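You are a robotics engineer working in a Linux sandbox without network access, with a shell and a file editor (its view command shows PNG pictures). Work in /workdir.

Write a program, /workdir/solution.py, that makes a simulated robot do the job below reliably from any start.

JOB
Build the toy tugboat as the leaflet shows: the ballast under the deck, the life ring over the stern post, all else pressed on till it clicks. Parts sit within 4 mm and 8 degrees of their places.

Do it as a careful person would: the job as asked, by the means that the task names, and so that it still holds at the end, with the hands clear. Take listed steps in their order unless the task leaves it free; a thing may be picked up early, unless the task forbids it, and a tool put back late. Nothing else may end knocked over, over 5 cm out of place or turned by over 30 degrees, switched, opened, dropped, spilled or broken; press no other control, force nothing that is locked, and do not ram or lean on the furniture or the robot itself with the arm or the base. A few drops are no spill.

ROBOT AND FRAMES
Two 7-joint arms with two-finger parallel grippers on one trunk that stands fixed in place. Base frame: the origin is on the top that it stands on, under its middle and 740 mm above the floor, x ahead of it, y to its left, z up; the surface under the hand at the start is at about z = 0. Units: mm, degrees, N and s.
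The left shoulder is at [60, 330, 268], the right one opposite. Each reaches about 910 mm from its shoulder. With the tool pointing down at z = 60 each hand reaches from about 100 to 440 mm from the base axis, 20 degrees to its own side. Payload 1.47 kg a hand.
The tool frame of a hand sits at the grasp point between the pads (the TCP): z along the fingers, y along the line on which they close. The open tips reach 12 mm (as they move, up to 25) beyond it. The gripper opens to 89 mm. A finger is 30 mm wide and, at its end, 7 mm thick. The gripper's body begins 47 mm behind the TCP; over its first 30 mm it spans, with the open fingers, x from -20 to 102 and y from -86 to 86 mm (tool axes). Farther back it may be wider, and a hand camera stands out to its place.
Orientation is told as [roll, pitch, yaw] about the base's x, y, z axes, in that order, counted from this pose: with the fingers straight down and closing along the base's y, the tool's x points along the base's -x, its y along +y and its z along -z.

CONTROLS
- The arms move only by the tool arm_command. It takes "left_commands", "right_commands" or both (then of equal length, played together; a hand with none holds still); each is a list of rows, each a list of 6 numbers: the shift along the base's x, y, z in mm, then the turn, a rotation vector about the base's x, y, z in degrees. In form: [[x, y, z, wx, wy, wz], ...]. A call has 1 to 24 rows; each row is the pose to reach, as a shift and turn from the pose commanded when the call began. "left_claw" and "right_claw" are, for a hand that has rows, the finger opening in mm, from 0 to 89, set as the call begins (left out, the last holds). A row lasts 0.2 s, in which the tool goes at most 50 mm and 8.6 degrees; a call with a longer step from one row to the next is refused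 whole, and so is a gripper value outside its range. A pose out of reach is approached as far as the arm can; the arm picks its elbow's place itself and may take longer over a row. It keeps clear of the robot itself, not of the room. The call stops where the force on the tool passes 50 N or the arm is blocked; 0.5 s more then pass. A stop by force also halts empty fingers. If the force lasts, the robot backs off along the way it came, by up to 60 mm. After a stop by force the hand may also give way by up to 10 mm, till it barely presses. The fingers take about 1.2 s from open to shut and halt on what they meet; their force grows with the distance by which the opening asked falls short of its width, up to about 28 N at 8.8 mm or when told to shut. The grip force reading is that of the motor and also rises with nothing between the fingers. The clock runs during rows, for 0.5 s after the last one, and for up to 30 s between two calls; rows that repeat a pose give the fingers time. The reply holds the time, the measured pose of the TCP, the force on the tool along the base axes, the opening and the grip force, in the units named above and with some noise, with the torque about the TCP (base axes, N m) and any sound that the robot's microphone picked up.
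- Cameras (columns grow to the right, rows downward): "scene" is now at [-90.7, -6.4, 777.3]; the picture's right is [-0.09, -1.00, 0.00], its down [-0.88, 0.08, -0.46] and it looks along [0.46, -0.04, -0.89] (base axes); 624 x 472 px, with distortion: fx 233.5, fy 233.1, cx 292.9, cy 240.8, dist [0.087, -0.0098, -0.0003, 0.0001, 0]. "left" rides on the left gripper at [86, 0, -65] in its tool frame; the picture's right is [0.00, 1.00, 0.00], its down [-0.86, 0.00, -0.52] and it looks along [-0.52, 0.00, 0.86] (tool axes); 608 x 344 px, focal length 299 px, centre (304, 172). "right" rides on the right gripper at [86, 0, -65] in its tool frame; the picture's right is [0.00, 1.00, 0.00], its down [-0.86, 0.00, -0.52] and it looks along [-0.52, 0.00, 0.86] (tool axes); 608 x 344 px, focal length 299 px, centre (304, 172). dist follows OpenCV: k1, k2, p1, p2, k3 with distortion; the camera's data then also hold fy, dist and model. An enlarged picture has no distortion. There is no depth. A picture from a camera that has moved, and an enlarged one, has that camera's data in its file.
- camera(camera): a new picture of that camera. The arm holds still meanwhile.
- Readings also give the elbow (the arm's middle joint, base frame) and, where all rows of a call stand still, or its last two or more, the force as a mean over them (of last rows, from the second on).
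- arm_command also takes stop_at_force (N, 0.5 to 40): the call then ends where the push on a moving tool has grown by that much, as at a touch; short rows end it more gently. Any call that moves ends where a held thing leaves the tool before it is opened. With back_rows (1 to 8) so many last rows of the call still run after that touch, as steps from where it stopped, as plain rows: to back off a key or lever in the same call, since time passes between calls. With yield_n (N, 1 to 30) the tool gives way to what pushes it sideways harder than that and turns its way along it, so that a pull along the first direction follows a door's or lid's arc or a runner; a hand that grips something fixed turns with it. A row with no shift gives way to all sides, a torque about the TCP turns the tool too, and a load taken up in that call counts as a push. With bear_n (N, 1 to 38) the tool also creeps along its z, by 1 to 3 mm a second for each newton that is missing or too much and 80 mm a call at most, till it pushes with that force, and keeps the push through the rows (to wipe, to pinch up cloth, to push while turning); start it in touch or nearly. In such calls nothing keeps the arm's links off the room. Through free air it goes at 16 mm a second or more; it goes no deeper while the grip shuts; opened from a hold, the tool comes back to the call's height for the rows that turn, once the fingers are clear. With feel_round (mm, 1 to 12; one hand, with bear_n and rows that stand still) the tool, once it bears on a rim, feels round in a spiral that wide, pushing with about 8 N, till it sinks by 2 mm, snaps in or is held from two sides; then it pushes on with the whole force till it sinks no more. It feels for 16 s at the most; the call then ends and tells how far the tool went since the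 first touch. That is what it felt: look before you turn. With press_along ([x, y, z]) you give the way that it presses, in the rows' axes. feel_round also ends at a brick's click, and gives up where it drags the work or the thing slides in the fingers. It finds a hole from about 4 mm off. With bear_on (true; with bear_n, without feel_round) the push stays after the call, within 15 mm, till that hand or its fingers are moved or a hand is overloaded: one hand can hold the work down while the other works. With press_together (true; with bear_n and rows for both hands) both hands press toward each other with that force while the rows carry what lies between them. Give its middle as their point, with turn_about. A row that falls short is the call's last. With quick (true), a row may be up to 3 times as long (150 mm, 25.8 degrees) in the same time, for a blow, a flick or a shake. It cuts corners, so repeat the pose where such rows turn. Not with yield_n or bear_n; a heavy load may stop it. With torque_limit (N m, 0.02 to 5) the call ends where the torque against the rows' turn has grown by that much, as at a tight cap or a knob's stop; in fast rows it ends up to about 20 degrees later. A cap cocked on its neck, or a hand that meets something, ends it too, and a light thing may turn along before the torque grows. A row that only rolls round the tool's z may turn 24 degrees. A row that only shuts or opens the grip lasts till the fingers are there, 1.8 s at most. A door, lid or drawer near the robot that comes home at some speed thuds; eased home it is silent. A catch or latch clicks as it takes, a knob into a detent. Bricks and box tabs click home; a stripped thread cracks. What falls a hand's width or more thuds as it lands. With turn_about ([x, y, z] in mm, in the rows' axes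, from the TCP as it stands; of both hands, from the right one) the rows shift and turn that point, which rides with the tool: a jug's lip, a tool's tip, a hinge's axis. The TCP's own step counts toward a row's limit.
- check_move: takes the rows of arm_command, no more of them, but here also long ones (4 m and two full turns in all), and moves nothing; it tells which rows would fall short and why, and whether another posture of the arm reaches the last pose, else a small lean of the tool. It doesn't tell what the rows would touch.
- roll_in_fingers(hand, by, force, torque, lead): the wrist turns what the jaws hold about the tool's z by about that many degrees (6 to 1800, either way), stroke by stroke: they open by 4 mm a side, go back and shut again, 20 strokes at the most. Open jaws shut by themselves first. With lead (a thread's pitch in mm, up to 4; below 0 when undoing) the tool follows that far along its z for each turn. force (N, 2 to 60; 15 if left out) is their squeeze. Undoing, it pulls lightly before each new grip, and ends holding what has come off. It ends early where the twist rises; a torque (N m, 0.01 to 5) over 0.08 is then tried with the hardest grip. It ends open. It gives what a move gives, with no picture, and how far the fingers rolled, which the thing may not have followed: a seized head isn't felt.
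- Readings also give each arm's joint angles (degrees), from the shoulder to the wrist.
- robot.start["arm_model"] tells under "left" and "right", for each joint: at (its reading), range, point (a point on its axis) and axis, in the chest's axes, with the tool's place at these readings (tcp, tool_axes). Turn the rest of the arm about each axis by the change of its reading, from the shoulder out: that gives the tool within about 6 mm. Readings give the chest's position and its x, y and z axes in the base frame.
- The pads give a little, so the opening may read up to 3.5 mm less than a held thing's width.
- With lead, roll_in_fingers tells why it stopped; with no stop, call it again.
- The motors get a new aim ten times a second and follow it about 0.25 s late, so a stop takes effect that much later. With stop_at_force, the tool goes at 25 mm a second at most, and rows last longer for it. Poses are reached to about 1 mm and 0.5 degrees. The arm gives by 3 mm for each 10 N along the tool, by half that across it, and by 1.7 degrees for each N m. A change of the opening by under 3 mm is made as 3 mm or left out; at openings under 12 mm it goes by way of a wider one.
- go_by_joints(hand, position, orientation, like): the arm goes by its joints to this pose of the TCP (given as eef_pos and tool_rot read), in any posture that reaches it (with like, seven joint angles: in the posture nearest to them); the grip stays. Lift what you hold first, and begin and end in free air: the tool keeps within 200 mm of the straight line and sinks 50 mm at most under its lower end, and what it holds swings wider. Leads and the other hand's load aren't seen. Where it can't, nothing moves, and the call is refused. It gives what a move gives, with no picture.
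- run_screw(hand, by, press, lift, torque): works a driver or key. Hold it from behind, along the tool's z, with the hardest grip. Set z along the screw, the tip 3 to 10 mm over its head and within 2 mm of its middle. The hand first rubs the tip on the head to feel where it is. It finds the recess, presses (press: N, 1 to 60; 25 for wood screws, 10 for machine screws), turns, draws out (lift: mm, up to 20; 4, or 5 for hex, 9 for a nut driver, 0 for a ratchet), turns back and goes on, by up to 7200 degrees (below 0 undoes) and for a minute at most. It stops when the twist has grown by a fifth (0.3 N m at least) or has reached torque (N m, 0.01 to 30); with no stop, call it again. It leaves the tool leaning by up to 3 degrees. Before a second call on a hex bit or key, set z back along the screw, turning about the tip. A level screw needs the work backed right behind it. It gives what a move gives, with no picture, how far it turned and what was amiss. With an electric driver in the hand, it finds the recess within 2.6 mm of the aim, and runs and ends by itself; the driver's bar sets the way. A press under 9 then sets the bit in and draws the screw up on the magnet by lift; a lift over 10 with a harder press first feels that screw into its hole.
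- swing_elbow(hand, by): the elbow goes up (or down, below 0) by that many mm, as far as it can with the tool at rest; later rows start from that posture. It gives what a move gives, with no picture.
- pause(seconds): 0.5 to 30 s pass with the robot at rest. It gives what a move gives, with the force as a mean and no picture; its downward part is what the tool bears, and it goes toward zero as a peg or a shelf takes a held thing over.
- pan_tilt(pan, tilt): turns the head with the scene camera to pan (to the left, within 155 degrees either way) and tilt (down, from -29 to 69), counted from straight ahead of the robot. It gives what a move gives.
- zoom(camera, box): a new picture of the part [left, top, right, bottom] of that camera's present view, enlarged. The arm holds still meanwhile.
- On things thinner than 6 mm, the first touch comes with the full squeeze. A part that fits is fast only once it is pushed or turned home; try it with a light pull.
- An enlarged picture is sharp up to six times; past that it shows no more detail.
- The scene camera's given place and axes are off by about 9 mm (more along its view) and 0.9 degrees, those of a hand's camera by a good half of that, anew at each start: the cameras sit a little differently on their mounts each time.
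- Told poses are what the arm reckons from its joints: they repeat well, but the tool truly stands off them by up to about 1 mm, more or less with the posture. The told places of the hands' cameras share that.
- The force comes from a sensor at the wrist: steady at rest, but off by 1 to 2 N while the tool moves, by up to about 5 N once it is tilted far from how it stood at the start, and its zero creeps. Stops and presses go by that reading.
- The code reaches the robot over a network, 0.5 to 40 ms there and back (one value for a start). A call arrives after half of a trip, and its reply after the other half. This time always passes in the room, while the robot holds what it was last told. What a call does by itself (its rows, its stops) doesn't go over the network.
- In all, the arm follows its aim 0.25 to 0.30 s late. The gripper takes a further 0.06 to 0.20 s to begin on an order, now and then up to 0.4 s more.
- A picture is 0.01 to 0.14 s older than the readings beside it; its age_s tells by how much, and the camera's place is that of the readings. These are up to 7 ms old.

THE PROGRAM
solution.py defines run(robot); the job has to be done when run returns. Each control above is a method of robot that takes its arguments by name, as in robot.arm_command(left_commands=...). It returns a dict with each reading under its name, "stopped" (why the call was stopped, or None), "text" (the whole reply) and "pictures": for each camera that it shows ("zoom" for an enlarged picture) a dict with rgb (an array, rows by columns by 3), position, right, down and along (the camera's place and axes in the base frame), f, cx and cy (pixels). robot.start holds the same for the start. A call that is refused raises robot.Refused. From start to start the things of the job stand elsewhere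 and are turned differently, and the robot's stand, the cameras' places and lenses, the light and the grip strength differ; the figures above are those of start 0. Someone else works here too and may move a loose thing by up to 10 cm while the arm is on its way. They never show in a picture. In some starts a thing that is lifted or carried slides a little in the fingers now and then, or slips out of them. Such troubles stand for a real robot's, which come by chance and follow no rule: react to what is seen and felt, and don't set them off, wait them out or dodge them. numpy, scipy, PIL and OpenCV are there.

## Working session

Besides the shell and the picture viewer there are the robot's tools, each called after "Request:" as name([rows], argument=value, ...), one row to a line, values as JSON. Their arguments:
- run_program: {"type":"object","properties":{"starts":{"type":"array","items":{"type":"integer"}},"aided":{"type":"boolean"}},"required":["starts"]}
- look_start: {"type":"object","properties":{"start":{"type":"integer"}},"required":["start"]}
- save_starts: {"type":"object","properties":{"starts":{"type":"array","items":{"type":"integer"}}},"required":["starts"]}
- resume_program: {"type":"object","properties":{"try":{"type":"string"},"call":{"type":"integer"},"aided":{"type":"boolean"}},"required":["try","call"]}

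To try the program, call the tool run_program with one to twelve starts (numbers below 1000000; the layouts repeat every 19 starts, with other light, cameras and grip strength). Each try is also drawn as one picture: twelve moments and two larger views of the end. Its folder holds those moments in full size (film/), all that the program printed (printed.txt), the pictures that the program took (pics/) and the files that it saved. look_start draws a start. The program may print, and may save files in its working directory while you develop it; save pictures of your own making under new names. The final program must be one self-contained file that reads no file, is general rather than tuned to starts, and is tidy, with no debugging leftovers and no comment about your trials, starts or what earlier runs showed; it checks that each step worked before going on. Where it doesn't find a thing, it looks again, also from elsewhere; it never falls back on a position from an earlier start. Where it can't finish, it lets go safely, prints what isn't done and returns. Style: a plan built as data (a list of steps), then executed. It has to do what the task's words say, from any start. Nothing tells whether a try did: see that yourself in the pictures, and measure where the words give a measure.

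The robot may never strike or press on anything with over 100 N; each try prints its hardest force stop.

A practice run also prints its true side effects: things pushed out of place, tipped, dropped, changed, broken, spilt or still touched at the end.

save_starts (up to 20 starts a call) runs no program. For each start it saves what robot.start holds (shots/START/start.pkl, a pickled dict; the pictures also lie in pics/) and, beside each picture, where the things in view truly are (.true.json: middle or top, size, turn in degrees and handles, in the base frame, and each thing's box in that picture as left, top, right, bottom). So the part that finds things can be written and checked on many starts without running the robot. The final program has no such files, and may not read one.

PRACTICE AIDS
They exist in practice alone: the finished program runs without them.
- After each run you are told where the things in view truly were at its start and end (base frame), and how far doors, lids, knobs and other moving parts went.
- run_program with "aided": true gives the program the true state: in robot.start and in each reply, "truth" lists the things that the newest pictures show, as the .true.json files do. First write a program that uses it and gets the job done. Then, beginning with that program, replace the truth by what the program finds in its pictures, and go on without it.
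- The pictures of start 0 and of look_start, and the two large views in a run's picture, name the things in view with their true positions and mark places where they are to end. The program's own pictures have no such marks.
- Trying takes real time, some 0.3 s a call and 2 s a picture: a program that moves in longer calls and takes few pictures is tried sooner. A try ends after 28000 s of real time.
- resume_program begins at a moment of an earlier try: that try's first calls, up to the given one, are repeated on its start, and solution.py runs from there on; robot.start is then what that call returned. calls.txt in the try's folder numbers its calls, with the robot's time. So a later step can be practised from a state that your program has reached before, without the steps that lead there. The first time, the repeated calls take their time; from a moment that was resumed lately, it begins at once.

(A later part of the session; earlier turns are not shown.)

```bash
cd /workdir && cat src/38_arm.py src/40_hand.py src/42_planning.py
```

```text
# ---------------------------------------------------------------- what an arm can reach

OUTWARD = np.diag([1.0, -1.0, -1.0])


def wrap(angles):
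    return (np.asarray(angles) + 180.0) % 360.0 - 180.0


class Arm:
    """An arm's joints. A stance is a pose of its tool told round its foot: radius, bearing and height of
    the TCP, then twist (0: the camera outermost), tilt (above 0: the camera dips) and roll."""

    def __init__(self, start, side):
        model = start["arm_model"][side]
        chest, tool = frame(start["chest position"]), frame(model["tcp"])
        chest[:3, :3], tool[:3, :3] = np.transpose(start["chest axes"]), np.transpose(model["tool_axes"])
        self.at, self.limits = np.array(model["at"]), np.array(model["range"])
        self.points, self.axes = carry(chest, model["point"]), unit(np.array(model["axis"]) @ chest[:3, :3].T)
        self.tool, self.foot = chest @ tool, self.points[0] * [1, 1, 0]

    def poses(self, stances):
        radius, bearing, height, twist, tilt, roll = np.moveaxis(np.asarray(stances, float), -1, 0)
        poses = np.tile(np.eye(4), np.shape(radius) + (1, 1))
        angles = np.stack([bearing + twist, tilt, roll], -1)
        poses[..., :3, :3] = Rotation.from_euler("ZYX", angles, degrees=True).as_matrix() @ OUTWARD
        poses[..., :3, 3] = self.foot + np.stack(
            [radius * np.cos(np.radians(bearing)), radius * np.sin(np.radians(bearing)), height], -1)
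        return poses

    def stances(self, poses):
        x, y, height = np.moveaxis(poses[..., :3, 3] - self.foot, -1, 0)
        axes = np.moveaxis(poses[..., :3, :3] @ OUTWARD, (-2, -1), (0, 1))
        yaw, tilt, roll = np.degrees([np.arctan2(axes[1, 0], axes[0, 0]), -np.arcsin(np.clip(axes[2, 0], -1, 1)),
                                      np.arctan2(axes[2, 1], axes[2, 2])])
        bearing = np.degrees(np.arctan2(y, x))
        return np.stack([np.hypot(x, y), bearing, height, wrap(yaw - bearing), tilt, roll], -1)

    def forward(self, joints):
        """The tool's poses, and the joints' points and axes, for rows of joint angles."""
        link, points, axes = np.tile(np.eye(4), (len(joints), 1, 1)), [], []
        for angle, point, axis in zip((joints - self.at).T, self.points, self.axes):
            points.append(link[:, :3, :3] @ point + link[:, :3, 3])
            axes.append(link[:, :3, :3] @ axis)
            step = np.tile(np.eye(4), (len(joints), 1, 1))
            step[:, :3, :3] = Rotation.from_rotvec(np.outer(angle, axis), degrees=True).as_matrix()
            step[:, :3, 3] = point - step[:, :3, :3] @ point
            link = link @ step
        return link @ self.tool, np.stack(points, 1), np.stack(axes, 1)

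    def forearm(self, joints):
        """Points along the middle of the arm, from the elbow to the flange."""
        points = self.forward(joints)[1]
        return np.concatenate([np.linspace(points[:, k], points[:, k + 1], 6, axis=1) for k in (3, 5)], 1)

    def solve(self, poses):
        """Joint angles with the elbow up for tool poses, and by how much they fall short."""
        radius, bearing, _, twist, _, _ = self.stances(poses).T
        way, out = self.axes[0, 2], np.clip((radius - 200) / 500, 0, 1)
        joints = np.c_[way * bearing, 85 * out - 20, 0 * out, 175 - 125 * out, 0 * out, 5 + 60 * out, -way * twist]
        for _ in range(30):
            tools, points, axes = self.forward(joints)
            turns = Rotation.from_matrix(poses[:, :3, :3] @ tools[:, :3, :3].transpose(0, 2, 1)).as_rotvec()
            errors = np.c_[poses[:, :3, 3] - tools[:, :3, 3], 300 * turns]
            rates = np.concatenate([np.cross(axes, tools[:, None, :3, 3] - points), 300 * axes], 2)
            rates *= np.array([1, 1, 0.5, 1, 1, 1, 1])[:, None]
            steps = rates @ np.linalg.solve(rates.transpose(0, 2, 1) @ rates + 400 * np.eye(6), errors[..., None])
            steps = np.degrees(steps[..., 0]) * [1, 1, 0.5, 1, 1, 1, 1]
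            steps /= np.maximum(np.abs(steps).max(1, keepdims=True) / 20, 1)
            joints = np.clip(joints + steps, *self.limits.T)
        return joints, np.linalg.norm(errors, axis=1)

# ---------------------------------------------------------------- moving a hand

class Setback(Exception):
    """Something didn't go as planned. The step is taken up anew."""


class Hand:
    """One arm with its gripper and camera."""

    def __init__(self, robot, readings, side):
        self.robot, self.readings, self.side = robot, readings, side
        self.arm, self.mount, self.clicks = Arm(robot.start, side), np.eye(4), 0
        self.bias_shift, self.bias_turn = np.zeros(3), np.eye(3)
        self.learn_bias(View(robot.start["pictures"][side], self), 1.0)
        self.aim = self.pose

    def reading(self, name):
        return np.array(self.readings[f"{self.side}_{name}"], float)

    @property
    def gap(self):
        return float(self.reading("finger_gap"))

    @property
    def joints(self):
        return self.reading("joint angles")

    @property
    def swivel(self):
        """How far the upper arm is rolled out of the posture with the elbow up."""
        return abs(self.joints[2])

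    @property
    def force(self):
        return self.reading("force")

    @property
    def pose(self):
        """The TCP, reckoned as the camera's place is."""
        pose = np.eye(4)
        turn = Rotation.from_euler("xyz", self.reading("tool_rot"), degrees=True).as_matrix()
        pose[:3, :3] = self.bias_turn @ turn @ DOWN[:3, :3]
        pose[:3, 3] = self.reading("eef_pos") + self.bias_shift
        return pose

    def learn_bias(self, view, weight):
        off = view.tool @ inverse(self.pose)
        self.bias_shift = self.bias_shift + weight * (view.tool - self.pose)[:3, 3]
        self.bias_turn = frame(turn=weight * turn_of(off))[:3, :3] @ self.bias_turn

    def call(self, control, **arguments):
        try:
            reply = getattr(self.robot, control)(**arguments)
        except self.robot.Refused as refusal:
            raise Setback(f"the robot refused {control}: {refusal}") from refusal
        self.readings.update({key: value for key, value in reply.items() if key != "pictures"})
        heard = " ".join(line for line in reply["text"].splitlines() if line.startswith("heard"))
        self.clicks += heard.count("snap") - heard.count("pop")
        return reply

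    def command(self, rows, claw=None, **options):
        options[f"{self.side}_commands"] = np.round(rows, 3).tolist()
        if claw is not None:
            options[f"{self.side}_claw"] = float(claw)
        reply = self.call("arm_command", **options)
        self.aim = self.aim_after(rows[-1])
        miss = self.row_to(self.pose)
        astray = reply["stopped"] or "bear_n" in options or np.linalg.norm(miss) > 2
        self.aim = self.aim_after(miss * (1 if astray else 0.3))
        return reply

    def aim_after(self, row):
        """Rows count from the pose last commanded, which the tool misses a little, anew each time."""
        return frame(self.aim[:3, 3] + row[:3], turn_of(frame(turn=row[3:]) @ self.aim))

    def row_to(self, goal):
        return np.r_[goal[:3, 3] - self.aim[:3, 3], turn_of(goal @ inverse(self.aim))]

    def move(self, goal, pace=40.0, claw=None, **options):
        """Goes straight to a pose at `pace` mm a row. Gives the reply."""
        while True:
            row = self.row_to(goal)
            count = int(max(np.linalg.norm(row[:3]) / pace, np.linalg.norm(row[3:]) / 8.0)) + 1
            reply = self.command([row * (k + 1) / count for k in range(min(count, 24))], claw, **options)
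            if count <= 24 or reply["stopped"] or np.linalg.norm(self.row_to(goal)) > np.linalg.norm(row) - 1:
                return reply

    def rows_through(self, poses):
        """The rows of one call that lead through poses; their turn may pass half a circle."""
        rows = np.array([self.row_to(pose) for pose in poses])
        for before, row in zip(rows, rows[1:]):
            if np.linalg.norm(row[3:] - before[3:]) > 180:
                row[3:] -= 360 * unit(row[3:])
        return rows

    def follow(self, path, claw=None):
        """Goes along finely spaced poses as fast as rows allow. Gives whether it got to the end."""
        while True:
            rows, chosen, last = self.rows_through(path), [], np.zeros(6)
            for k, row in enumerate(rows):
                ahead = rows[min(k + 1, len(rows) - 1)] - last
                if k == len(rows) - 1 or np.linalg.norm(ahead[:3]) > 46 or np.linalg.norm(ahead[3:]) > 8.3:
                    chosen, last = chosen + [k], row
            chosen = chosen[:24]
            reply = self.command(rows[chosen], claw)
            if reply["stopped"] or distance(self.pose, path[chosen[-1]]) > 8:
                return False
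            path = path[chosen[-1] + 1:]
            if not len(path):
                return True

    def can(self, poses):
        rows = np.round(self.rows_through(poses), 3).tolist()
        return "every row is in reach" in self.call("check_move", **{f"{self.side}_commands": rows})["text"]

    def bear(self, force, idle):
        """Pushes down with that force over the `idle` reading. Makes up for the arm's give, which shoves sideways."""
        felt, rows = self.force - idle, np.zeros((4, 6))
        outward = unit((self.pose[:3, 3] - self.arm.foot) * [1, 1, 0])
        rows[:, :3] = np.outer((0.5, 0.8, 1, 1), 0.15 * (felt * [1, 1, 0] - (force - felt[2]) * outward))
        if idle[2] + force <= 38:
            return self.command(rows, bear_n=float(max(idle[2] + force, 1)), press_along=[0, 0, -1])
        rows[:, 2] = np.multiply((0.5, 0.8, 1, 1), -0.25 * min(force - felt[2], 8))
        return self.command(rows)

    def drag(self, shift, idle):
        """Goes sideways while pushing down lightly."""
        rows = np.outer(np.arange(1, 9) / 8, np.r_[shift, 0, 0, 0])
        self.command(rows, bear_n=float(max(idle[2] + 4, 1)), press_along=[0, 0, -1])

    def touch(self, goal, pace=0.75):
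        """Creeps toward a pose. Gives whether the tool met something on the way."""
        return bool(self.move(goal, pace, stop_at_force=3)["stopped"])

    def stir(self, radius):
        """Circles three times while pushing down lightly."""
        steps = np.arange(1, 25)
        rows = np.zeros((len(steps), 6))
        rows[:, :2] = circle(radius, corners=8)[steps % 8] * np.minimum(np.minimum(steps, 24 - steps) / 4, 1)[:, None]
        rows[:, 2] = -np.minimum(0.4 * steps, 1 + 0.04 * steps)
        self.command(rows, stop_at_force=10)

    def go_by_joints(self, goal):
        """Goes through free air to a pose, in the posture with the elbow up."""
        angles = Rotation.from_matrix((goal @ DOWN)[:3, :3]).as_euler("xyz", degrees=True)
        self.call("go_by_joints", hand=self.side, position=goal[:3, 3].tolist(), orientation=angles.tolist(),
                  like=self.arm.solve(goal[None])[0][0].tolist())
        self.aim = self.pose

    def lift_elbow(self):
        """Brings an elbow that has sagged sideways back up."""
        joints, _ = self.arm.solve(self.pose[None])
        sag = self.arm.forward(joints)[1][0, 3, 2] - self.reading("elbow")[2]
        if sag > 35 and self.swivel < 85:
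            self.call("swing_elbow", hand=self.side, by=float(sag))

    def grip(self, opening):
        return self.command([np.zeros(6)], opening)

    def look(self, at=None, size=None):
        """A picture; with points `at`, enlarged so that they and `size` mm around them fill it."""
        if at is None:
            view = View(self.call("camera", camera=self.side)["pictures"][self.side], self)
        else:
            lens = self.robot.start["pictures"][self.side]
            whole = np.array(lens["rgb"].shape[1::-1], float)
            local = carry(inverse(self.pose @ CAMERA_MOUNT @ self.mount), np.atleast_2d(at))
            depth = np.maximum(local[:, 2:], 40.0)
            pixels, rim = local[:, :2] / depth * lens["f"] + [lens["cx"], lens["cy"]], size / depth * lens["f"]
            low, high = np.clip((pixels - rim).min(0), 0, whole), np.clip((pixels + rim).max(0), 0, whole)
            extent = whole * np.clip(((high - low) / whole).max(), 0.2, 0.98)
            corner = np.clip((low + high - extent) / 2, 0, whole - extent)
            reply = self.call("zoom", camera=self.side, box=np.r_[corner, corner + extent].round(2).tolist())
            view = View(reply["pictures"]["zoom"], self)
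        self.learn_bias(view, 0.3)
        return view


# ---------------------------------------------------------------- choosing grasps and ways

OPEN_BY = 8.0    # how much wider than a part the fingers stand on their way to it
SIDELONG = (15, 22, 30, 45, 60, 68, 75, 82, 90, 105, 112, 120, 135, 150, 158, 165)
PAD_SETTINGS = [(0, 0, False), (180, 0, False), *product((-14, -7, 7, 14), (3,), (False,)),
                *product((-28, -21, -14, 14, 21, 28), (11,), (False,)),
                *product((*SIDELONG, *np.negative(SIDELONG)), (12,), (True,))]


@lru_cache(None)
def finger_points(gap, margin):
    """Points on both fingers, from closed on `gap` to opened a little, in the tool's frame."""
    back, x, out, side = grid((0, 4, 9, 15, 22, 30, 40), np.linspace(-1, 1, 9), (0, 0.5, 1), (-1, 1)).T
    y = gap / 2 + out * (OPEN_BY / 2 + 7 + 0.4 * back + margin)
    return np.c_[x * (FINGER_WIDTH / 2 + margin), side * y, finger_reach(gap) - back]


@lru_cache(None)
def body_points(gap):
    """Points on the gripper's links, body and camera and on the wrist, in the tool's frame."""
    half = max(58.0, (gap + OPEN_BY) / 2 + 42)
    return np.vstack([grid((-15, 15), (-half + 14, -gap / 2 - 12, gap / 2 + 12, half - 14), (-28,)),
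                      grid((-20, 0, 20), np.linspace(-half, half, 11), (-47, -77)),
                      grid((40, 56, 72, 88, 104), (-30, -10, 10, 30), (-45, -72, -100)),
                      *(np.c_[circle(45, corners=14), np.full(14, z)] for z in (-100, -135, -170, -210, -250))])


def strain(arm, poses, gap, relief):
    """How ill poses suit an arm with its fingers `gap` apart: without end where it falls short or hits a thing."""
    fingers, body = carry(poses, finger_points(gap, -0.5)), carry(poses, body_points(gap))
    free = (relief.headroom(relief.exact, fingers) > 0.4) & (relief.headroom(relief.spread, body) > 5)
    costs = np.full(len(poses), np.inf)
    if not free.any():
        return costs
    poses, body = poses[free], body[free]
    joints, shortfall = arm.solve(poses)
    radius = arm.stances(poses)[:, 0]
    slack = np.minimum(joints - arm.limits[:, 0], arm.limits[:, 1] - joints)
    other_foot = np.linalg.norm(poses[:, :2, 3] - arm.foot[:2] * [1, -1], axis=1)
    cost = (0.08 * np.degrees(np.arccos(np.clip(-poses[:, 2, 2], -1, 1))) + 0.5 * (joints[:, 6] / 90) ** 2
            + np.maximum(radius - 580, 0) / 60 + np.maximum(240 - other_foot, 0) ** 2 / 600
            + np.maximum(8 - slack[:, :6].min(1), 0) / 3
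            + sum(price * (relief.headroom(relief.exact, carry(poses, finger_points(gap, margin))) < 0.4)
                  for margin, price in ((1.0, 4.0), (4.0, 1.5)))
            + 1.5 * (relief.headroom(relief.wide, body) < 15))
    clear = relief.headroom(relief.wide, arm.forearm(joints)) > 55
    costs[free] = np.where((shortfall < 1) & (slack[:, 6] > 12) & clear, cost, np.inf)
    return costs


def pad_place(part, grip, tilt, play, on_side):
    """Where the finger tips go on a grip's strip for a tilted tool, as (sideways, height), and how long a stretch
    of it lies within `play` of the pads' middle. Their corners stay off whatever the part could rest on."""
    sine, cosine = np.sin(np.radians(tilt)), np.cos(np.radians(tilt))
    ahead, across = np.array([sine, -cosine]), np.array([cosine, sine])
    rise = FINGER_WIDTH / 2 * abs(sine)
    tips = grid(np.arange(-16, 17), grip.low + rise + np.arange(-24, grip.high - grip.low + 12))
    corners = tips[:, None] + np.outer((-0.5, 0.5), FINGER_WIDTH * across)
    allowed = np.ones(len(tips), bool)
    if abs(tilt) <= 90:
        allowed &= corners[..., 1].min(1) >= grip.low - 0.01
    if abs(tilt) > 90:
        allowed &= corners[..., 1].max(1) <= part.height - 1
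    if on_side:
        allowed &= (np.sign(tilt) * corners[..., 0]).max(1) <= np.abs(part.points[:, :2]).max(0).min() - 1
    strip = grid((0,), np.arange(grip.low + 0.25, grip.high, 0.5)) - tips[:, None]
    depth, side = -strip @ ahead, strip @ across
    covered = (depth >= 2.5 * sine ** 2) & (depth <= 30) & (np.abs(side) <= play + 0.1)
    stretch = np.minimum(0.5 * covered.sum(1), 16) * allowed
    best = np.argmax(stretch - 0.04 * (np.abs(side) * covered).max(1) - 0.03 * (depth * covered).max(1))
    return tips[best], stretch[best]


@dataclass(frozen=True, eq=False)
class Grasp:
    tool: np.ndarray    # the tool's pose in the part's frame
    width: float
    cost: float

    @property
    def lean(self):
        return 180 - lean_of(self.tool)


@lru_cache(None)
def grasps_of(part):
    grasps = []
    for grip, (tilt, play, on_side) in product(part.grips, PAD_SETTINGS):
        (sideways, height), stretch = pad_place(part, grip, tilt, play, on_side)
        tool = frame((sideways, 0, height), (0, -tilt, 0)) @ DOWN @ frame((0, 0, -finger_reach(grip.width)))
        if stretch >= 3.5:
            cost = 0.1 * (16 - stretch) + 0.9 * max(7.5 - stretch, 0) ** 2 + 0.04 * play + 1.5 * on_side
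            dodges = [(-9, 0, 0), (9, 0, 0)] if tilt == 0 else [(0, 0, -5)] if 60 <= abs(tilt) <= 120 else []
            grasps += [Grasp(level(grip.x, 0, 0, yaw) @ tool @ frame(dodge), grip.width, cost + np.linalg.norm(dodge) / 3)
                       for yaw in grip.yaws for dodge in ((0, 0, 0), *dodges)]
    return grasps


def barred(grasps, steepest):
    return np.array([0 if grasp.lean < steepest else np.inf for grasp in grasps])


def grasp_strains(arm, grasps, poses, relief):
    """The strain of each grasp on a part in the pose that goes with it."""
    tools = poses @ np.array([grasp.tool for grasp in grasps])
    widths, costs = np.array([grasp.width for grasp in grasps]), np.full(len(grasps), np.inf)
    sensible = (tools[:, 2, 2] < -0.05) & (np.abs(tools[:, 2, 1]) < 0.4)
    for width in set(widths[sensible]):
        chosen = sensible & (widths == width)
        distinct, index = np.unique(tools[chosen].round(4), axis=0, return_inverse=True)
        strains = [strain(arm, batch, width, relief) for batch in np.array_split(distinct, 1 + len(distinct) // 500)]
        costs[chosen] = np.concatenate(strains)[index.ravel()] + 10 * np.abs(tools[chosen, 2, 1])
    return costs


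def strain_table(arm, grasps, poses, relief):
    """The strain of every grasp (columns) on a part in every pose (rows)."""
    strains = grasp_strains(arm, grasps * len(poses), np.repeat(poses, len(grasps), axis=0), relief)
    return strains.reshape(len(poses), len(grasps))


def transfers(arm, grasps, costs, goals, prospects, relief):
    """The ways for grasps to take a part to one of the goals, as (cost, grasp, goal)."""
    able, open_goals = np.flatnonzero(np.isfinite(costs)), np.flatnonzero(np.isfinite(prospects))
    if not len(able) or not len(open_goals):
        return []
    totals = strain_table(arm, [grasps[k] for k in able], np.array(goals)[open_goals], relief)
    totals += costs[able] + prospects[open_goals, None]
    return [(totals[j, k], grasps[able[k]], goals[open_goals[j]]) for j, k in np.argwhere(np.isfinite(totals))]


def routes(arm, start, end, points, relief, floor):
    """Ways from pose to pose on which the tool's points pass over everything and over `floor`; the best first."""
    first, last = arm.stances(np.array([start, end]))
    t = np.linspace(0, 1, 41)
    line = start[:2, 3] + np.outer(t, end[:2, 3] - start[:2, 3]) - arm.foot[:2]
    straight, found = np.linspace(first, last, len(t)), []
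    straight[:, 0], straight[:, 1] = np.hypot(*line.T), np.degrees(np.arctan2(line[:, 1], line[:, 0]))
    for middle_radius in (None, 240, 320, 420, 520):
        stances = straight.copy() if middle_radius is None else np.linspace(first, last, len(t))
        if middle_radius is not None:
            stances[:, 0] += (middle_radius - stances[:, 0]) * np.minimum(1, 1.3 * np.sin(np.pi * t))
        along = np.r_[0, np.cumsum(np.linalg.norm(np.diff(arm.poses(stances)[:, :2, 3], axis=0), axis=1))]
        swept = carry(arm.poses(stances), points)
        needed = stances[:, 2] + (np.maximum(relief.under(relief.spread, swept) + 15, floor) - swept[..., 2]).max(1)
        needed = np.maximum(needed, np.maximum(np.r_[needed[1:], 0], np.r_[0, needed[:-1]]))
        apart = np.abs(along - along[:, None]) + 100 * np.abs(t - t[:, None])
        stances[:, 2] = np.maximum(stances[:, 2], (needed - apart + np.minimum(apart, 30)).max(1))
        joints, shortfall = arm.solve(arm.poses(stances[::2]))
        if shortfall.max() < 1 and relief.headroom(relief.wide, arm.forearm(joints)).min() > 55:
            fine = np.transpose([np.interp(np.linspace(0, 1, 201), t, column) for column in stances.T])
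            found.append((along[-1] + 3 * stances[:, 2].max(), arm.poses(fine)))
    return [way for _, way in sorted(found, key=lambda route: route[0])]


def vantages(arm, point, reach, tilts, aside):
    """Poses of the tool from which its camera has a point before it, `reach` away and clear of the fingers."""
    twist, tilt = grid(np.arange(-150, 151, 15), tilts).T
    poses = arm.poses(np.c_[np.tile(arm.stances(frame(point))[:3], (len(twist), 1)), twist, tilt, 0 * tilt])
    poses[:, :3, 3] -= poses[:, :3, :3] @ carry(CAMERA_MOUNT, (aside, -0.1 * reach, reach))
    return poses
```

```bash
cd /workdir && cat src/50_table.py && sed -n 1,340p src/60_job.py
```

```text
# ---------------------------------------------------------------- what is known of the table

class Table:
    """Where the trays, the hull and the loose parts are, and which parts are on the boat."""

    def __init__(self):
        self.unknown = np.full(MAP_CELLS, TALLEST, np.float32)
        self.trays, self.places, self.mounted = [], {}, []
        self.faced = set()    # the round parts of which it is known where their front is

    def seat(self, part):
        return self.places[HULL] @ frame(part.seat)

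    def seats(self, part):
        return [self.seat(part) @ level(0, 0, 0, yaw) for yaw in (ONE_WAY if part in self.faced else part.same_at)]

    def is_seated(self, part):
        place = self.places[part]
        return any(distance(place, seat) < 3.5 and angle_between(place, seat) < 8 for seat in self.seats(part))

    def add_to_boat(self, part):
        self.places.pop(part, None)
        self.mounted.append(part)

    def missing(self):
        return [part for part in PARTS if part not in self.mounted]

    def model(self, thing):
        """A thing as it looks now: the hull is one with all that has clicked onto it."""
        if thing is not HULL:
            return thing
        bodies = [body.moved(np.array(part.seat)) for part in self.mounted if part.clicks
                  for body in part.shape if body.points[:, 2].max() > 0]
        return replace(HULL, shape=HULL.shape + bodies)

    def boat(self):
        if HULL not in self.places:
            return []
        return [(HULL, self.places[HULL])] + [(part, self.seat(part)) for part in self.mounted]

    def things(self, but=None):
        loose = [(thing, pose) for thing, pose in self.places.items() if thing is not HULL]
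        return [(thing, pose) for thing, pose in self.boat() + loose if thing is not but]

    def around(self, thing):
        """The shapes that may hide a thing."""
        return [(other.shape, pose) for other, pose in self.things(thing)
                if not (thing is HULL and other in self.mounted and other.clicks)]

    def relief(self, but=None):
        return Relief(self.unknown, [(TRAY, pose) for pose in self.trays] + self.things(but))

    def top(self):
        """The height over which a hand passes the boat and all loose parts, wherever they stand."""
        return 12 + max([HULL.height] + [part.seat[2] + part.height for part in self.mounted])

    def floors(self, thing):
        """A function that tells how high a thing rests at a place."""
        if thing in (HULL, TRAY):
            return lambda place: 0.0
        relief = Relief(0 * self.unknown, [(TRAY, pose) for pose in self.trays] + self.boat())
        spots = grid(range(-8, 9, 4), range(-8, 9, 4))
        return lambda place: float(np.median(relief.under(relief.exact, place[:2] + spots)))

    def sightings(self, sights, things, least=0.8):
        """The clear sightings of some things as (score, pose, view, thing); the best first."""
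        found = []
        for thing in things:
            floor = self.floors(thing)
            found += [(score, pose, sight.view, thing) for sight in sights
                      for score, pose in sight.sightings(thing, floor) if score > least]
        return sorted(found, key=lambda sighting: -sighting[0])

    def leads(self, sights, part, hint):
        """Poses in which a lost part may lie: where its colour shows, and where its outline does near a hint."""
        leads = [pose for _, pose, _, _ in self.sightings(sights, [part], 0.5)]
        leads = [pose for pose in leads if not any(self.is_near(other, carry(pose, part.middle), 12) for other in PARTS)]
        if hint is not None and len(sights) == 1:
            flat = level(*hint[:2, 3], self.floors(part)(hint[:3, 3]), yaw_of(hint))
            leads.insert(0 if part is DECK else len(leads), trace(sights[0].view, part, flat))
        return leads

    def notice(self, sights, but=None):
        """Takes note of whatever shows clearly in the pictures and isn't known to be there."""
        self.notice_trays(sights)
        settled = [but]
        for things, least in (([HULL], 0.65 if self.mounted else 0.8), (self.missing(), 0.8)):
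            for _, pose, view, thing in self.sightings(sights, [thing for thing in things if thing is not but], least):
                middle = carry(pose, thing.middle)
                if thing in settled or any(other is not HULL and self.is_near(other, middle, 20) for other in settled):
                    continue
                settled.append(thing)
                if not self.is_near(thing, middle, 15):
                    self.places[thing] = self.headed(view, thing, pose) if len(thing.same_at) == 1 else pose
                    self.faced.discard(thing)

    def notice_trays(self, sights):
        seen = []
        for _, pose, view, _ in self.sightings(sights, [TRAY]):
            if all(distance(pose, other) > 150 for other in seen):
                seen.append(measure(view, TRAY, pose, ())[0])
        self.trays = seen + [old for old in self.trays if all(distance(old, new) > 150 for new in seen)]

    def is_near(self, thing, point, within):
        return thing in self.places and np.linalg.norm(carry(self.places[thing], thing.middle) - point) < within

    def headed(self, view, thing, pose):
        """The pose of hull or deck, whichever end is the bow."""
        fits = [measure_widely(view, self.model(thing), pose @ level(0, 0, 0, yaw), ()) for yaw in TWO_WAYS]
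        return best_of(fits)[0]

    def spots(self, part, near, feet):
        """A few free places on the table where a part can be put down and taken anew."""
        relief, places = self.relief(part), grid(range(100, 640, 20), range(-560, 570, 20))
        radius = np.abs(part.points[:, :2]).max() + 10
        around = places[:, None] + np.vstack([circle(radius), circle(radius / 2)])
        reach = np.linalg.norm(places[:, None] - np.array(feet)[:, :2], axis=2)
        hull = self.places.get(HULL, frame(near))
        costs = (np.linalg.norm(places - near[:2], axis=1) + np.linalg.norm(places - hull[:2, 3], axis=1)
                 + 6 * np.maximum(260 - reach.min(1), 0) + 2 * np.maximum(reach.max(1) - 560, 0)
                 + relief.under(relief.wide, places[:, None] + circle(90)).mean(1) * 3)
        chosen = []
        for place in places[np.argsort(costs)][relief.under(relief.wide, around).max(1)[np.argsort(costs)] == 0]:
            if len(chosen) < 6 and all(np.linalg.norm(place - other) > 70 for other in chosen):
                chosen.append(place)
        return chosen

# ---------------------------------------------------------------- getting about

PARKED = (380, 80, 350, 0, 0, 0)
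LOOKOUTS = [(radius, bearing, 400, 0, -25, 0) for radius, bearing in ((270, 30), (470, -5), (330, -55), (250, -15))]


@dataclass
class Load:
    """A part in a hand; `held` is its pose in the tool's frame."""
    hand: Hand
    part: Thing
    width: float
    held: np.ndarray
    misses: int = 0

    @property
    def points(self):
        return carry(self.held, self.part.points)

    @property
    def pose(self):
        return self.hand.pose @ self.held

    @property
    def is_sidelong(self):
        return lean_of(self.held) < 135

    @property
    def hides_boat(self):
        return self.part is DECK or self.is_sidelong

    def tool_for(self, pose):
        return pose @ inverse(self.held)


class Mover:
    """Takes the hands over the table, one at a time."""

    def __init__(self, robot):
        readings = dict(robot.start)
        self.hands = [Hand(robot, readings, side) for side in ("left", "right")]
        self.table, self.load = Table(), None
        self.hints = {}    # where to look first for the things that have been lost

    def stance(self, hand, stance):
        """A stance of the left arm as a pose of either hand."""
        return hand.arm.poses(np.multiply(stance, [1, np.sign(hand.arm.foot[1]), 1, 1, 1, 1]))

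    def is_parked(self, hand):
        return distance(hand.pose, self.stance(hand, PARKED)) < 30

    def park(self, hand):
        if self.is_parked(hand):
            return
        parked = self.stance(hand, PARKED)
        with suppress(Setback):
            self.travel(hand, parked)
        if not self.is_parked(hand):
            self.step(hand, raised(hand.pose, max(380 - hand.pose[2, 3], 0)), pace=25)
            hand.go_by_joints(parked)
        elif hand.swivel > 25:
            with suppress(Setback):
                hand.go_by_joints(parked)

    def wake(self):
        """Raises the hands and turns their cameras outward."""
        for hand in self.hands:
            first = hand.arm.stances(hand.pose)
            wrist = -hand.arm.axes[0, 2] * hand.joints[6]
            first[3] = wrist + wrap(first[3] - wrist)
            self.step(hand, raised(hand.pose, max(340 - first[2], 0)), pace=25)
            first[2] = hand.pose[2, 3]
            hand.follow(hand.arm.poses(np.linspace(first, [*first[:3], 0, 0, 0], 200)))

    def clear(self):
        """Takes both hands out of the way."""
        for hand in sorted(self.hands, key=lambda hand: -abs(hand.pose[1, 3])):
            self.park(hand)

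    def make_way(self, hand):
        for other in self.hands:
            if other is not hand:
                self.park(other)

    def outline(self, hand, gap=None, load=None):
        """The points of a hand and of what it holds, which may slide a little."""
        gap = min(round(hand.gap if gap is None else gap), 79)
        if load is None:
            load = self.load.points if self.load and self.load.hand is hand else np.zeros((0, 3))
        return np.vstack([finger_points(gap, 1.0)[::5], body_points(gap), load, load + [0, 0, 6]])

    def find_way(self, hand, legs, relief):
        """A way for the first of some legs, if the arm can go them all.

        A leg is the pose at its end, the pose to which the tool sinks from there, and the hand's points."""
        start, marks, ways = hand.pose, [], []
        for end, goal, points in legs:
            found = routes(hand.arm, start, end, points, relief, self.table.top())[:3]
            way = next((way for way in found if hand.can([*marks, *way[::25], goal])), None)
            if way is None:
                return None
            start, marks, ways = goal, [*marks, *way[::25], goal], [*ways, way]
        return ways[0]

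    def go(self, hand, way, end, claw=None):
        """Rises to a way, follows it and sinks to its end."""
        arrived = distance(hand.pose, way[0]) < 3 or not hand.move(way[0], pace=25)["stopped"]
        arrived = arrived and hand.follow(way, claw)
        arrived = arrived and (distance(hand.pose, end) < 3 or not hand.move(end, pace=25)["stopped"])
        self.check_load()
        if not arrived or distance(hand.pose, end) > 6:
            raise Setback(f"the {hand.side} hand fell short of its aim")
        with suppress(Setback):
            hand.lift_elbow()

    def step(self, hand, end, pace):
        """A short, straight move."""
        stopped = hand.move(end, pace)["stopped"]
        self.check_load()
        if stopped or distance(hand.pose, end) > 4:
            raise Setback(f"the {hand.side} hand fell short of its aim")

    def travel(self, hand, end):
        way = self.find_way(hand, [(end, end, self.outline(hand))], self.table.relief())
        if way is None:
            raise Setback(f"the {hand.side} hand has no free way")
        self.go(hand, way, end)

    def visit(self, hand, poses, costs):
        """Goes to the best of some poses that the hand can get to."""
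        self.make_way(hand)
        relief = self.table.relief()
        costs = costs + strain(hand.arm, poses, min(round(hand.gap), 79), relief)
        for pose in poses[np.argsort(costs)[:min(10, np.isfinite(costs).sum())]]:
            way = self.find_way(hand, [(pose, pose, self.outline(hand))], relief)
            if way is not None:
                return self.go(hand, way, pose)
        raise Setback(f"the {hand.side} hand can't get to where it has to")

    def look_at(self, hand, point, reach, twist=0, tilts=(-30, -15, 0), aside=0, leeway=180):
        poses = vantages(hand.arm, point, reach, tilts, aside)
        off = np.abs(wrap(hand.arm.stances(poses)[:, 3] - twist))
        self.visit(hand, poses, np.where(off <= leeway, off / 12, np.inf))

    def hand_for(self, point):
        if self.load:
            return self.load.hand
        reaches = [np.linalg.norm((point - hand.arm.foot)[:2]) for hand in self.hands]
        costs = [abs(own - 380) + 3 * max(260 - other, 0) + 100 * self.is_parked(hand)
                 for hand, own, other in zip(self.hands, reaches, reaches[::-1])]
        return self.hands[np.argmin(costs)]

    def check_load(self):
        load = self.load
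        if load and load.hand.gap < load.width - 4:
            self.load, self.hints[load.part] = None, load.pose
            load.hand.call("pause", seconds=2)
            raise Setback(f"the {load.part.name} slipped out of the fingers")


# ---------------------------------------------------------------- finding things

class Finder(Mover):
    """Keeps what is known of the table true."""

    sights = ()

    def survey(self):
        """Looks over the whole table."""
        sights = []
        for hand in [self.load.hand] if self.load else sorted(self.hands, key=self.is_parked):
            self.make_way(hand)
            self.open_up(hand)
            for stance in LOOKOUTS:
                self.travel(hand, self.stance(hand, stance))
                sights.append(Sight(hand.look()))
        if not self.load:
            self.sights, self.table.unknown = sights, carve(sights)
        self.table.notice(sights, self.load and self.load.part)
        return sights

    def open_up(self, hand):
        """Takes empty fingers out of the camera's view."""
        if not self.load and hand.gap < 80:
            hand.grip(89)

    def glance(self, point, twist):
        """Looks over the table round a point."""
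        hand = self.hand_for(point)
        self.look_at(hand, point * [1, 1, 0], 350, twist, tilts=(-30, -15))
        self.open_up(hand)
        sights = [Sight(hand.look())]
        self.table.notice(sights, self.load and self.load.part)
        return sights

    def search(self, thing):
        """Makes sure that a thing's place is known: looks where it last was, then everywhere."""
        table, hint, examined = self.table, self.hints.get(thing), []
        looks = [] if hint is None else [partial(self.glance, hint[:3, 3], twist) for twist in (0, 90, -90)]
        for look in (*looks, self.survey):
            if thing in table.places:
                return
            try:
                sights = look()
            except Setback:
                continue
            if thing is HULL:
                continue
            table.places.pop(thing, None)
            for lead in table.leads(sights, thing, hint):
                if thing not in table.places and len(examined) < 6 and all(
                        np.linalg.norm(carry(lead, thing.middle) - middle) > 20 for middle in examined):
                    examined.append(carry(lead, thing.middle))
                    self.examine(thing, lead)
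        if thing not in table.places:
            raise Setback(f"the {thing.name} is nowhere to be seen")

    def examine(self, part, lead):
        """Looks from three sides at a part that may lie askew, and notes its place if it is there."""
        table, middle, views = self.table, carry(lead, part.middle), []
        hand = self.hand_for(middle)
        for twist in (-80, 0, 80):
            with suppress(Setback):
                self.look_at(hand, middle, 210, twist, tilts=(-15, 0), leeway=35)
                views.append(hand.look(carry(lead, part.points), 25))
        if len(views) > 1:
            pose, share = measure_freely(views, part, lead, table.around(part), table.floors(part))
            if share > 0.7:
                table.places[part] = pose
                table.faced.discard(part)

    def lose(self, thing, why):
        self.hints[thing] = self.table.places.pop(thing)
        raise Setback(why)

    def hidden_by(self, thing):
        """The shapes that may hide a thing."""
        return self.table.around(thing) + ([(self.load.part.shape, self.load.pose)] if self.load else [])

    def locate(self, hand, part):
        """Measures a loose part closely from where the hand is, however it lies."""
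        table, known = self.table, self.table.places[part]
        sight, guesses = Sight(hand.look()), []
        for _, pose in sight.sightings(part, table.floors(part)):
            if len(guesses) < 5 and all(angle_between(pose, other) > 35 for other in guesses):
                guesses.append(pose)
        view = hand.look(carry(guesses[0] if guesses else known, part.points), 12)
        others = table.around(part)
        fits = [measure_widely(view, part, known, others), *(measure(view, part, guess, others) for guess in guesses)]
        pose, share = fits[0] if fits[0][1] > 0.85 and part in self.hints else likeliest([view], part, fits, others)
        if share < 0.6:
            self.lose(part, f"the {part.name} isn't where it was")
        if distance(pose, known) > 12:
            table.faced.discard(part)
        yaws = range(360) if part.same_at is ANY_WAY else part.same_at
        table.places[part] = min((pose @ level(0, 0, 0, yaw) for yaw in yaws), key=lambda p: angle_between(p, known))
        table.notice([sight], part)

    def track_boat(self, hand, view=None):
        """Measures the boat anew: in a close picture if that will do, else in one of all of it. Gives that."""
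        table = self.table
        boat, known, others = table.model(HULL), table.places[HULL], self.hidden_by(HULL)
        pose, share = measure(view, boat, known, others, 3.0) if view else (known, 0.0)
        if share < 0.75:
            view = hand.look(carry(known, boat.points), 10)
            pose, share = measure_widely(view, boat, known, others)
        if share < 0.65:
            self.lose(HULL, "the hull isn't where it was")
        table.places[HULL] = pose
        return view

    def calibrate(self, side):
        """Finds how a hand's camera sits on its mount, from the hull as seen in four ways."""
        hand = next(hand for hand in self.hands if hand.side == side)
        self.search(HULL)
        hull, views = self.table.places[HULL], []
        for twist, aside in ((-100, 0), (0, -90), (0, 90), (100, 0)):
            self.look_at(hand, carry(hull, HULL.middle), 220, twist, (0,), aside)
            views.append(hand.look(carry(hull, HULL.points), 25))
        hand.mount = np.eye(4)
        pose, share = fit(views, HULL.shape, level(*hull[:2, 3], 0, yaw_of(hull)), [8, 8, FIXED, FIXED, FIXED, 5],
                          reaches=(16, 12, 8, 5, 3, 2, 1.2, 0.8, 0.6), mount=[4, 4, 4, 0.6, 0.6, 0.6])
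        if share < 0.8:
            hand.mount = np.eye(4)
            self.lose(HULL, "the hull didn't show alike from all sides")
        self.table.places[HULL] = pose

    def chart(self):
        """Reads the survey's pictures again, now that the cameras are known."""
        hull = self.table.places[HULL]
        self.table.unknown, self.table.places = carve(self.sights), {HULL: hull}
        self.table.notice(self.sights, HULL)

    def face(self, part):
        """Goes round the sailor till its eyes show, and notes where it looks."""
        table = self.table
        hand = self.hand_for(table.places[part][:3, 3])
        for twist in (0, -70, -140, 70, 140):
            try:
                self.look_at(hand, carry(table.places[part], part.middle), 160, twist, (0, 15, 30), leeway=35)
            except Setback:
                continue
            self.locate(hand, part)
            place = table.places[part]
            if lean_of(place) > 1:
                return
            yaw = gaze(hand.look(carry(place, part.points), 2), place, table.around(part))
            if yaw is not None:
                table.places[part] = level(*place[:3, 3], yaw)
                return table.faced.add(part)


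# ---------------------------------------------------------------- taking and putting

class Builder(Finder):
    """Puts the parts on the boat."""

    def __init__(self, robot):
        super().__init__(robot)
        self.botched = []    # the grasps that came to nothing, as (hand, the tool's pose)

    def spots(self, part, place):
        return self.table.spots(part, place[:3, 3], [hand.arm.foot for hand in self.hands])

    def goal_sets(self, part, place, mount, relief):
        """Where a part may go, the best first: its seat, a free spot on which it stands, its seat with the
        tool at any slant, a spot on which it lies. Gives the goals, how hard it is to go on from each of
        them, and how far the tool may lean on the part."""
        seats, spots, grasps = self.table.seats(part), self.spots(part, place), grasps_of(part)

        def strains_at(poses):
            return np.array([strain_table(hand.arm, grasps, poses, relief) for hand in self.hands])

        def rated(poses, onward):
            goals = [shifted(pose, (*spot, 0)) for spot in spots for pose in poses]
            strains = strains_at(goals)
            prospects = (strains + onward + [grasp.cost for grasp in grasps]).min((0, 2))
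            return goals, prospects - min(prospects.min(), 30), strains
```

```bash
cd /workdir && sed -n 340,700p src/60_job.py
```

```text
        if mount:
            yield seats, np.zeros(len(seats)), part.steepest
        seating = strains_at(seats).min(1, keepdims=True)
        goals, prospects, strains = rated([level(0, 0, 0, yaw) for yaw in range(0, 360, 30)],
                                          np.minimum(seating, 10) + barred(grasps, part.steepest))
        yield goals, prospects, np.inf
        onward = (strains + prospects[:, None]).min(1, keepdims=True)
        if mount:
            yield seats, np.zeros(len(seats)), np.inf
            onward = np.minimum(onward, seating + 4)
        lying = [max((pose @ level(0, 0, 0, yaw) for yaw in part.same_at), key=lambda p: p[2, :3] @ place[2, :3])
                 for pose in part.lyings[::2] if 45 < lean_of(pose) < 135]
        if lying:
            yield *rated(lying, onward)[:2], np.inf

    def above(self, part, goal):
        """A part's pose over a goal, clear of the boat."""
        lowest = carry(goal, part.points)[:, 2].min()
        return raised(goal, max(self.table.top() + 6 - lowest, part.entry + 22))

    def choose_grasp(self, part, mount):
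        """The hand and grasp that suit a part's place and its goal best, with the way there."""
        place, grasps, relief = self.table.places[part], grasps_of(part), self.table.relief(part)
        takes = place @ np.array([grasp.tool for grasp in grasps])
        costs = {hand: grasp_strains(hand.arm, grasps, place, relief) + [grasp.cost for grasp in grasps]
                 + 0.7 * self.is_parked(hand) for hand in self.hands}
        for hand, botched in self.botched:
            costs[hand] += [2 * (distance(take, botched) < 15 and angle_between(take, botched) < 20) for take in takes]
        for goals, prospects, steepest in self.goal_sets(part, place, mount, relief):
            options = [(*option, hand) for hand in self.hands for option in transfers(
                hand.arm, grasps, costs[hand] + barred(grasps, steepest), goals, prospects, relief)]
            refused = []
            for cost, grasp, goal, hand in sorted(options, key=lambda option: option[0]):
                take, put = place @ grasp.tool, goal @ grasp.tool
                if cost > 27 or len(refused) > 15:
                    break
                if any(hand is other and angle_between(take, a) < 16 and distance(put, b) < 50
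                       and angle_between(put, b) < 31 for other, a, b in refused):
                    continue
                self.make_way(hand)
                carried = self.outline(hand, grasp.width, carry(inverse(grasp.tool), part.points))
                way = self.find_way(hand, [(raised(take, 60), take, self.outline(hand, grasp.width)),
                                           (self.above(part, goal) @ grasp.tool, put, carried)], relief)
                if way is not None:
                    return hand, grasp, way
                refused.append((hand, take, put))
        if part in self.hints:
            self.drag(part)
        self.lose(part, f"no hand can take the {part.name} where it lies")

    def point_at(self, hand, crown, relief):
        """Brings the tips of the shut fingers 45 mm over a point. Gives the pose in which they touch it."""
        twist, tilt = grid(np.arange(-150, 151, 15), (-14, -7, 0, 7, 14, 21, 28)).T
        poses = hand.arm.poses(np.c_[np.tile(hand.arm.stances(frame(crown))[:3], (len(twist), 1)), twist, tilt, 0 * tilt])
        tips = np.c_[np.sign(tilt) * (FINGER_WIDTH / 2 - 1), 0 * tilt, 0 * tilt + finger_reach(0)]
        poses[:, :3, 3] -= (poses[:, :3, :3] @ tips[..., None])[..., 0]
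        costs = strain(hand.arm, raised(poses, 1), 0, relief) + np.abs(twist - hand.arm.stances(hand.pose)[3]) / 60
        hand.grip(0)
        self.visit(hand, raised(poses, 45), costs)
        return raised(hand.pose, -45)

    def drag(self, part):
        """Draws a part toward free ground under the finger tips."""
        place, relief = self.table.places[part], self.table.relief(part)
        points, pulls = carry(place, part.points), np.c_[circle(35, corners=12), np.zeros(12)]
        swept = points + pulls[:, None, None] * np.array([0.3, 0.6, 1])[:, None, None]
        crowding = sum(np.maximum(relief.under(heights, swept) - swept[..., 2], 0).mean((1, 2))
                       for heights in (relief.exact, relief.spread, relief.wide))
        crown = np.r_[carry(place, part.middle)[:2], points[:, 2].max()]
        hand = self.hand_for(crown)
        goal, idle = self.point_at(hand, crown, relief), hand.force
        if hand.touch(raised(goal, -np.ptp(points[:, 2])), pace=2):
            hand.drag(pulls[crowding.argmin()], idle)
        self.withdraw(hand)

    def fetch(self, part, mount):
        table = self.table
        for hand in self.hands:
            if hand.swivel > 75:
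                self.park(hand)
        hand, grasp, way = self.choose_grasp(part, mount)
        planned = table.places[part] @ grasp.tool
        self.go(hand, way, raised(planned, 60), grasp.width + OPEN_BY)
        self.locate(hand, part)
        place = table.places[part]
        take = place @ grasp.tool
        if (distance(take, planned) > 15 or angle_between(take, planned) > 20
                or np.isinf(grasp_strains(hand.arm, [grasp], place, table.relief(part))[0])):
            raise Setback(f"the {part.name} needs another grasp")
        self.botched.append((hand, take))
        self.step(hand, raised(take, 45), pace=15)
        hand.touch(take, pace=2)
        pose, share = measure(hand.look(carry(place, part.points), 8), part, place, table.around(part), 3.0)
        if distance(hand.pose, take) > 2 or share < 0.55 or distance(pose, place) > 3:
            self.withdraw(hand)
            self.lose(part, f"the fingers didn't get round the {part.name}")
        hand.grip(0)
        view = hand.look(carry(place, part.points), 8)
        pose, share = measure(view, part, pose, table.around(part), 2.0)
        if abs(hand.gap - grasp.width) > 1.6 or share < 0.5:
            self.let_go(hand, grasp.width + OPEN_BY)
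            self.lose(part, f"the fingers didn't close on the {part.name} as they should")
        self.load = Load(hand, part, grasp.width, inverse(view.tool) @ pose)
        del table.places[part]
        self.step(hand, raised(take, 60), pace=20)

    def withdraw(self, hand):
        hand.move(raised(hand.pose, max(50, self.table.top() + 25 - hand.pose[2, 3])), pace=20)

    def let_go(self, hand, opening):
        hand.grip(opening)
        self.load = None
        self.withdraw(hand)

    def deliver(self, mount):
        """Takes the load to its seat; failing that, to a free spot."""
        load, table = self.load, self.table
        hand, part, relief = load.hand, load.part, table.relief()
        grasp = Grasp(inverse(load.held), load.width, 0)
        for goals, prospects, steepest in self.goal_sets(part, load.pose, mount and load.misses < 3, relief):
            options = transfers(hand.arm, [grasp], barred([grasp], steepest + 3), goals, prospects, relief)
            for _, _, goal in sorted(options, key=lambda option: option[0])[:8]:
                end = load.tool_for(self.above(part, goal))
                way = self.find_way(hand, [(end, load.tool_for(goal), self.outline(hand, load.width))], relief)
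                if way is not None:
                    self.go(hand, way, end)
                    seated = distance(goal, table.seat(part)) < 1
                    return self.insert(inverse(table.places[HULL]) @ goal) if seated else self.put_down(goal)
        self.release()
        raise Setback(f"there was no way on with the {part.name}")

    def release(self):
        """Lowers the load, however it hangs, till it touches, over free ground if the hand can get there."""
        load = self.load
        hand = load.hand
        stances = hand.arm.stances(np.array([hand.pose, *(level(*spot, 110) for spot in self.spots(load.part, load.pose))]))
        stances[:, 3:] = stances[0, 3:]
        with suppress(Setback):
            self.visit(hand, hand.arm.poses(stances), 10.0 * (np.arange(len(stances)) == 0))
        hand.touch(raised(hand.pose, -hand.pose[2, 3]), pace=2)
        self.hints[load.part] = load.pose
        self.let_go(hand, load.width + OPEN_BY)

    def follow_slip(self, view):
        """Measures where the load now sits in the fingers."""
        load = self.load
        pose, share = measure_slip(view, load.part, view.tool @ load.held, self.table.around(load.part))
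        if share > 0.6:
            load.held = inverse(view.tool) @ pose

    def put_down(self, goal):
        load = self.load
        hand = load.hand
        self.follow_slip(hand.look(carry(load.pose, load.part.points), 12))
        self.step(hand, load.tool_for(raised(goal, 12)), pace=15)
        hand.touch(load.tool_for(raised(goal, -10)), pace=1)
        self.check_load()
        self.table.places[load.part] = goal
        self.let_go(hand, load.width + OPEN_BY)

    def offset(self, on_hull):
        """Measures the load and what it is to sit on in one picture. Gives how far it is from its seat."""
        load, table = self.load, self.table
        hand, part = load.hand, load.part
        self.check_load()
        view = hand.look(np.vstack([carry(pose, part.points) for pose in (load.pose, table.seat(part))]), 22)
        self.follow_slip(view)
        if not load.hides_boat:
            self.track_boat(hand, view)
        return (load.pose - table.places[HULL] @ on_hull)[:3, 3]

    def insert(self, on_hull):
        """Lowers the load onto its seat, presses it home and lets go."""
        load, table = self.load, self.table
        hand, part = load.hand, load.part

        def over_seat(height):
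            return load.tool_for(raised(table.places[HULL] @ on_hull, height))

        height, before = load.pose[2, 3] - part.seat[2], table.places[HULL]
        if load.hides_boat:
            self.step_aside(hand)
        self.follow_slip(hand.look(carry(load.pose, part.points), 12))
        self.track_boat(hand)
        if distance(table.places[HULL], before) > 25 or angle_between(table.places[HULL], before) > 10:
            raise Setback("the hull has been moved")
        self.step(hand, over_seat(height), pace=25)
        self.step(hand, over_seat(part.entry + 10), pace=15)
        if np.linalg.norm(self.offset(on_hull)[:2]) > 6:
            raise Setback("the hull has been moved")
        self.step(hand, over_seat(part.entry + 3), pace=5)
        clicks, idle, held = hand.clicks, hand.force, load.held
        if not self.work_in(on_hull):
            load.misses, load.held = load.misses + 1, held
            hand.move(raised(hand.pose, part.entry + 10), pace=8)
            self.check_load()
            self.follow_slip(hand.look(carry(load.pose, part.points), 22))
            raise Setback(f"the {part.name} didn't go onto its seat")
        if part.clicks and hand.clicks <= clicks:
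            self.press(hand, idle, (18, 24, 29))
        self.let_go(hand, load.width + 7)
        table.places[part] = table.places[HULL] @ on_hull
        if hand.clicks > clicks:
            table.add_to_boat(part)

    def step_aside(self, hand):
        """Takes the load out of the way between the camera and the hull."""
        shifts = [(0, side, -120) for side in (0, -50, 50)] if self.load.is_sidelong else [(0, -70, 0), (0, 70, 0)]
        sides = np.array([hand.pose @ frame(shift) for shift in shifts])
        self.step(hand, sides[np.argmin(strain(hand.arm, sides, self.load.width, self.table.relief()))], pace=40)

    def work_in(self, on_hull):
        """Lowers the load and stirs it where it catches. Gives whether it has come to rest on its seat."""
        hand, radii, lowest = self.load.hand, [0.8, 1.5, 2.2, 3.0], self.load.part.entry + 10
        while radii:
            hand.touch(raised(hand.aim, -lowest - 6))
            *aside, height = self.offset(on_hull)
            if height < 3 or np.hypot(*aside) > 4:
                return abs(height) < 3 and np.hypot(*aside) < 4
            hand.stir(radii[0] if height < lowest - 0.7 else radii.pop(0))
            lowest = min(lowest, height)
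        return False

    def press(self, hand, idle, forces):
        """Pushes harder and harder till it clicks or the fingers slide, then eases off."""
        clicks, height = hand.clicks, hand.pose[2, 3]
        for force in forces:
            hand.bear(force, idle)
            if hand.clicks > clicks or hand.pose[2, 3] < height - 6:
                break
        hand.bear(2, idle)

    def press_from_above(self, hand, part):
        """Presses a part home with the tips of the shut fingers."""
        table = self.table
        crown = carry(table.seat(part), (12, 0, 14) if part is DECK else (0, 0, part.height))
        before, goal = table.places[HULL], self.point_at(hand, crown, table.relief())
        self.check_seat(hand, part)
        goal = table.places[HULL] @ inverse(before) @ goal
        self.step(hand, raised(goal, 8), pace=15)
        clicks, idle = hand.clicks, hand.force
        if hand.touch(raised(goal, -4)):
            self.press(hand, idle, (20, 29, 36, 42, 45))
        self.withdraw(hand)
        self.check_seat(hand, part)
        if hand.clicks <= clicks:
            print(f"The {part.name} made no click.")

    def check_seat(self, hand, part):
        """Makes sure that a part which has been put on the boat shows on its seat."""
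        table = self.table
        on_hull = inverse(table.places[HULL]) @ table.places[part]
        view = self.track_boat(hand)
        table.places[part], share = measure(view, part, table.places[HULL] @ on_hull, table.around(part), 3.0)
        if share < 0.5 or not table.is_seated(part):
            self.lose(part, f"the {part.name} isn't on its seat")

    def secure(self, part):
        """Adds a part that is on its seat to the boat; if it has still to click, presses it home first."""
        seat = self.table.seat(part)
        hand = min(self.hands, key=lambda hand: distance(hand.pose, seat))
        if distance(hand.pose, seat) > 130:
            hand = self.hand_for(seat[:3, 3])
            self.look_at(hand, seat[:3, 3], 200)
        self.check_seat(hand, part)
        if part.clicks:
            self.press_from_above(hand, part)
        self.table.add_to_boat(part)

    def mount(self, part):
        table = self.table
        for turn in range(6):
            self.search(HULL)
            ready = True
            if not self.load:
                self.search(part)
                if table.is_seated(part):
                    return self.secure(part)
                if part is SAILOR and part not in table.faced:
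                    if lean_of(table.places[part]) < 1:
                        self.face(part)
                    ready = part in table.faced or turn > 3
                self.fetch(part, ready)
            self.deliver(ready)
            if part in table.mounted:
                return
        raise Setback(f"the {part.name} can't be taken to its seat")

    def inspect(self):
        """Looks at the boat from its sides till every part above the ballast has shown on its seat."""
        table, unseen = self.table, PARTS[1:]
        self.search(HULL)
        hand = self.hand_for(table.places[HULL][:3, 3])
        for twist in (0, -80, 80):
            with suppress(Setback):
                self.look_at(hand, carry(table.places[HULL], (0, 0, 60)), 230, twist, tilts=(15, 25))
            self.open_up(hand)
            view = self.track_boat(hand)
            fits = {part: measure(view, part, table.seat(part), table.around(part), 2.0) for part in unseen}
            unseen = [part for part, (pose, share) in fits.items()
                      if share < 0.7 or distance(pose, table.seat(part)) > 3]
            if not unseen:
                return
        print("Not seen on its seat:", ", ".join(part.name for part in unseen))

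    def give_up(self):
        """Puts down what is in the hand and takes the hands away."""
        with suppress(*TROUBLES):
            if self.load:
                self.release()
        with suppress(*TROUBLES):
            self.clear()


# ---------------------------------------------------------------- the plan

TROUBLES = (Setback, ArithmeticError, LookupError, ValueError, RuntimeError, cv2.error)
TRIES = 10
PLAN = [
    (Builder.wake,),
    (Builder.clear,),
    (Builder.survey,),
    (Builder.calibrate, "right"),
    (Builder.calibrate, "left"),
    (Builder.chart,),
    *((Builder.mount, part) for part in PARTS),
    (Builder.inspect,),
    (Builder.clear,),
]


def run(robot):
    builder = Builder(robot)
    for action, *arguments in PLAN:
        for _ in range(TRIES):
            try:
                action(builder, *arguments)
                break
            except TROUBLES as trouble:
                print(f"Setback: {trouble}.")
        else:
            builder.give_up()
            missing = ", ".join(part.name for part in builder.table.missing()) or "nothing"
            print(f"Gave up at the step '{action.__name__}'. Not on the boat: {missing}.")
            return
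    print("The tugboat is built.")
```

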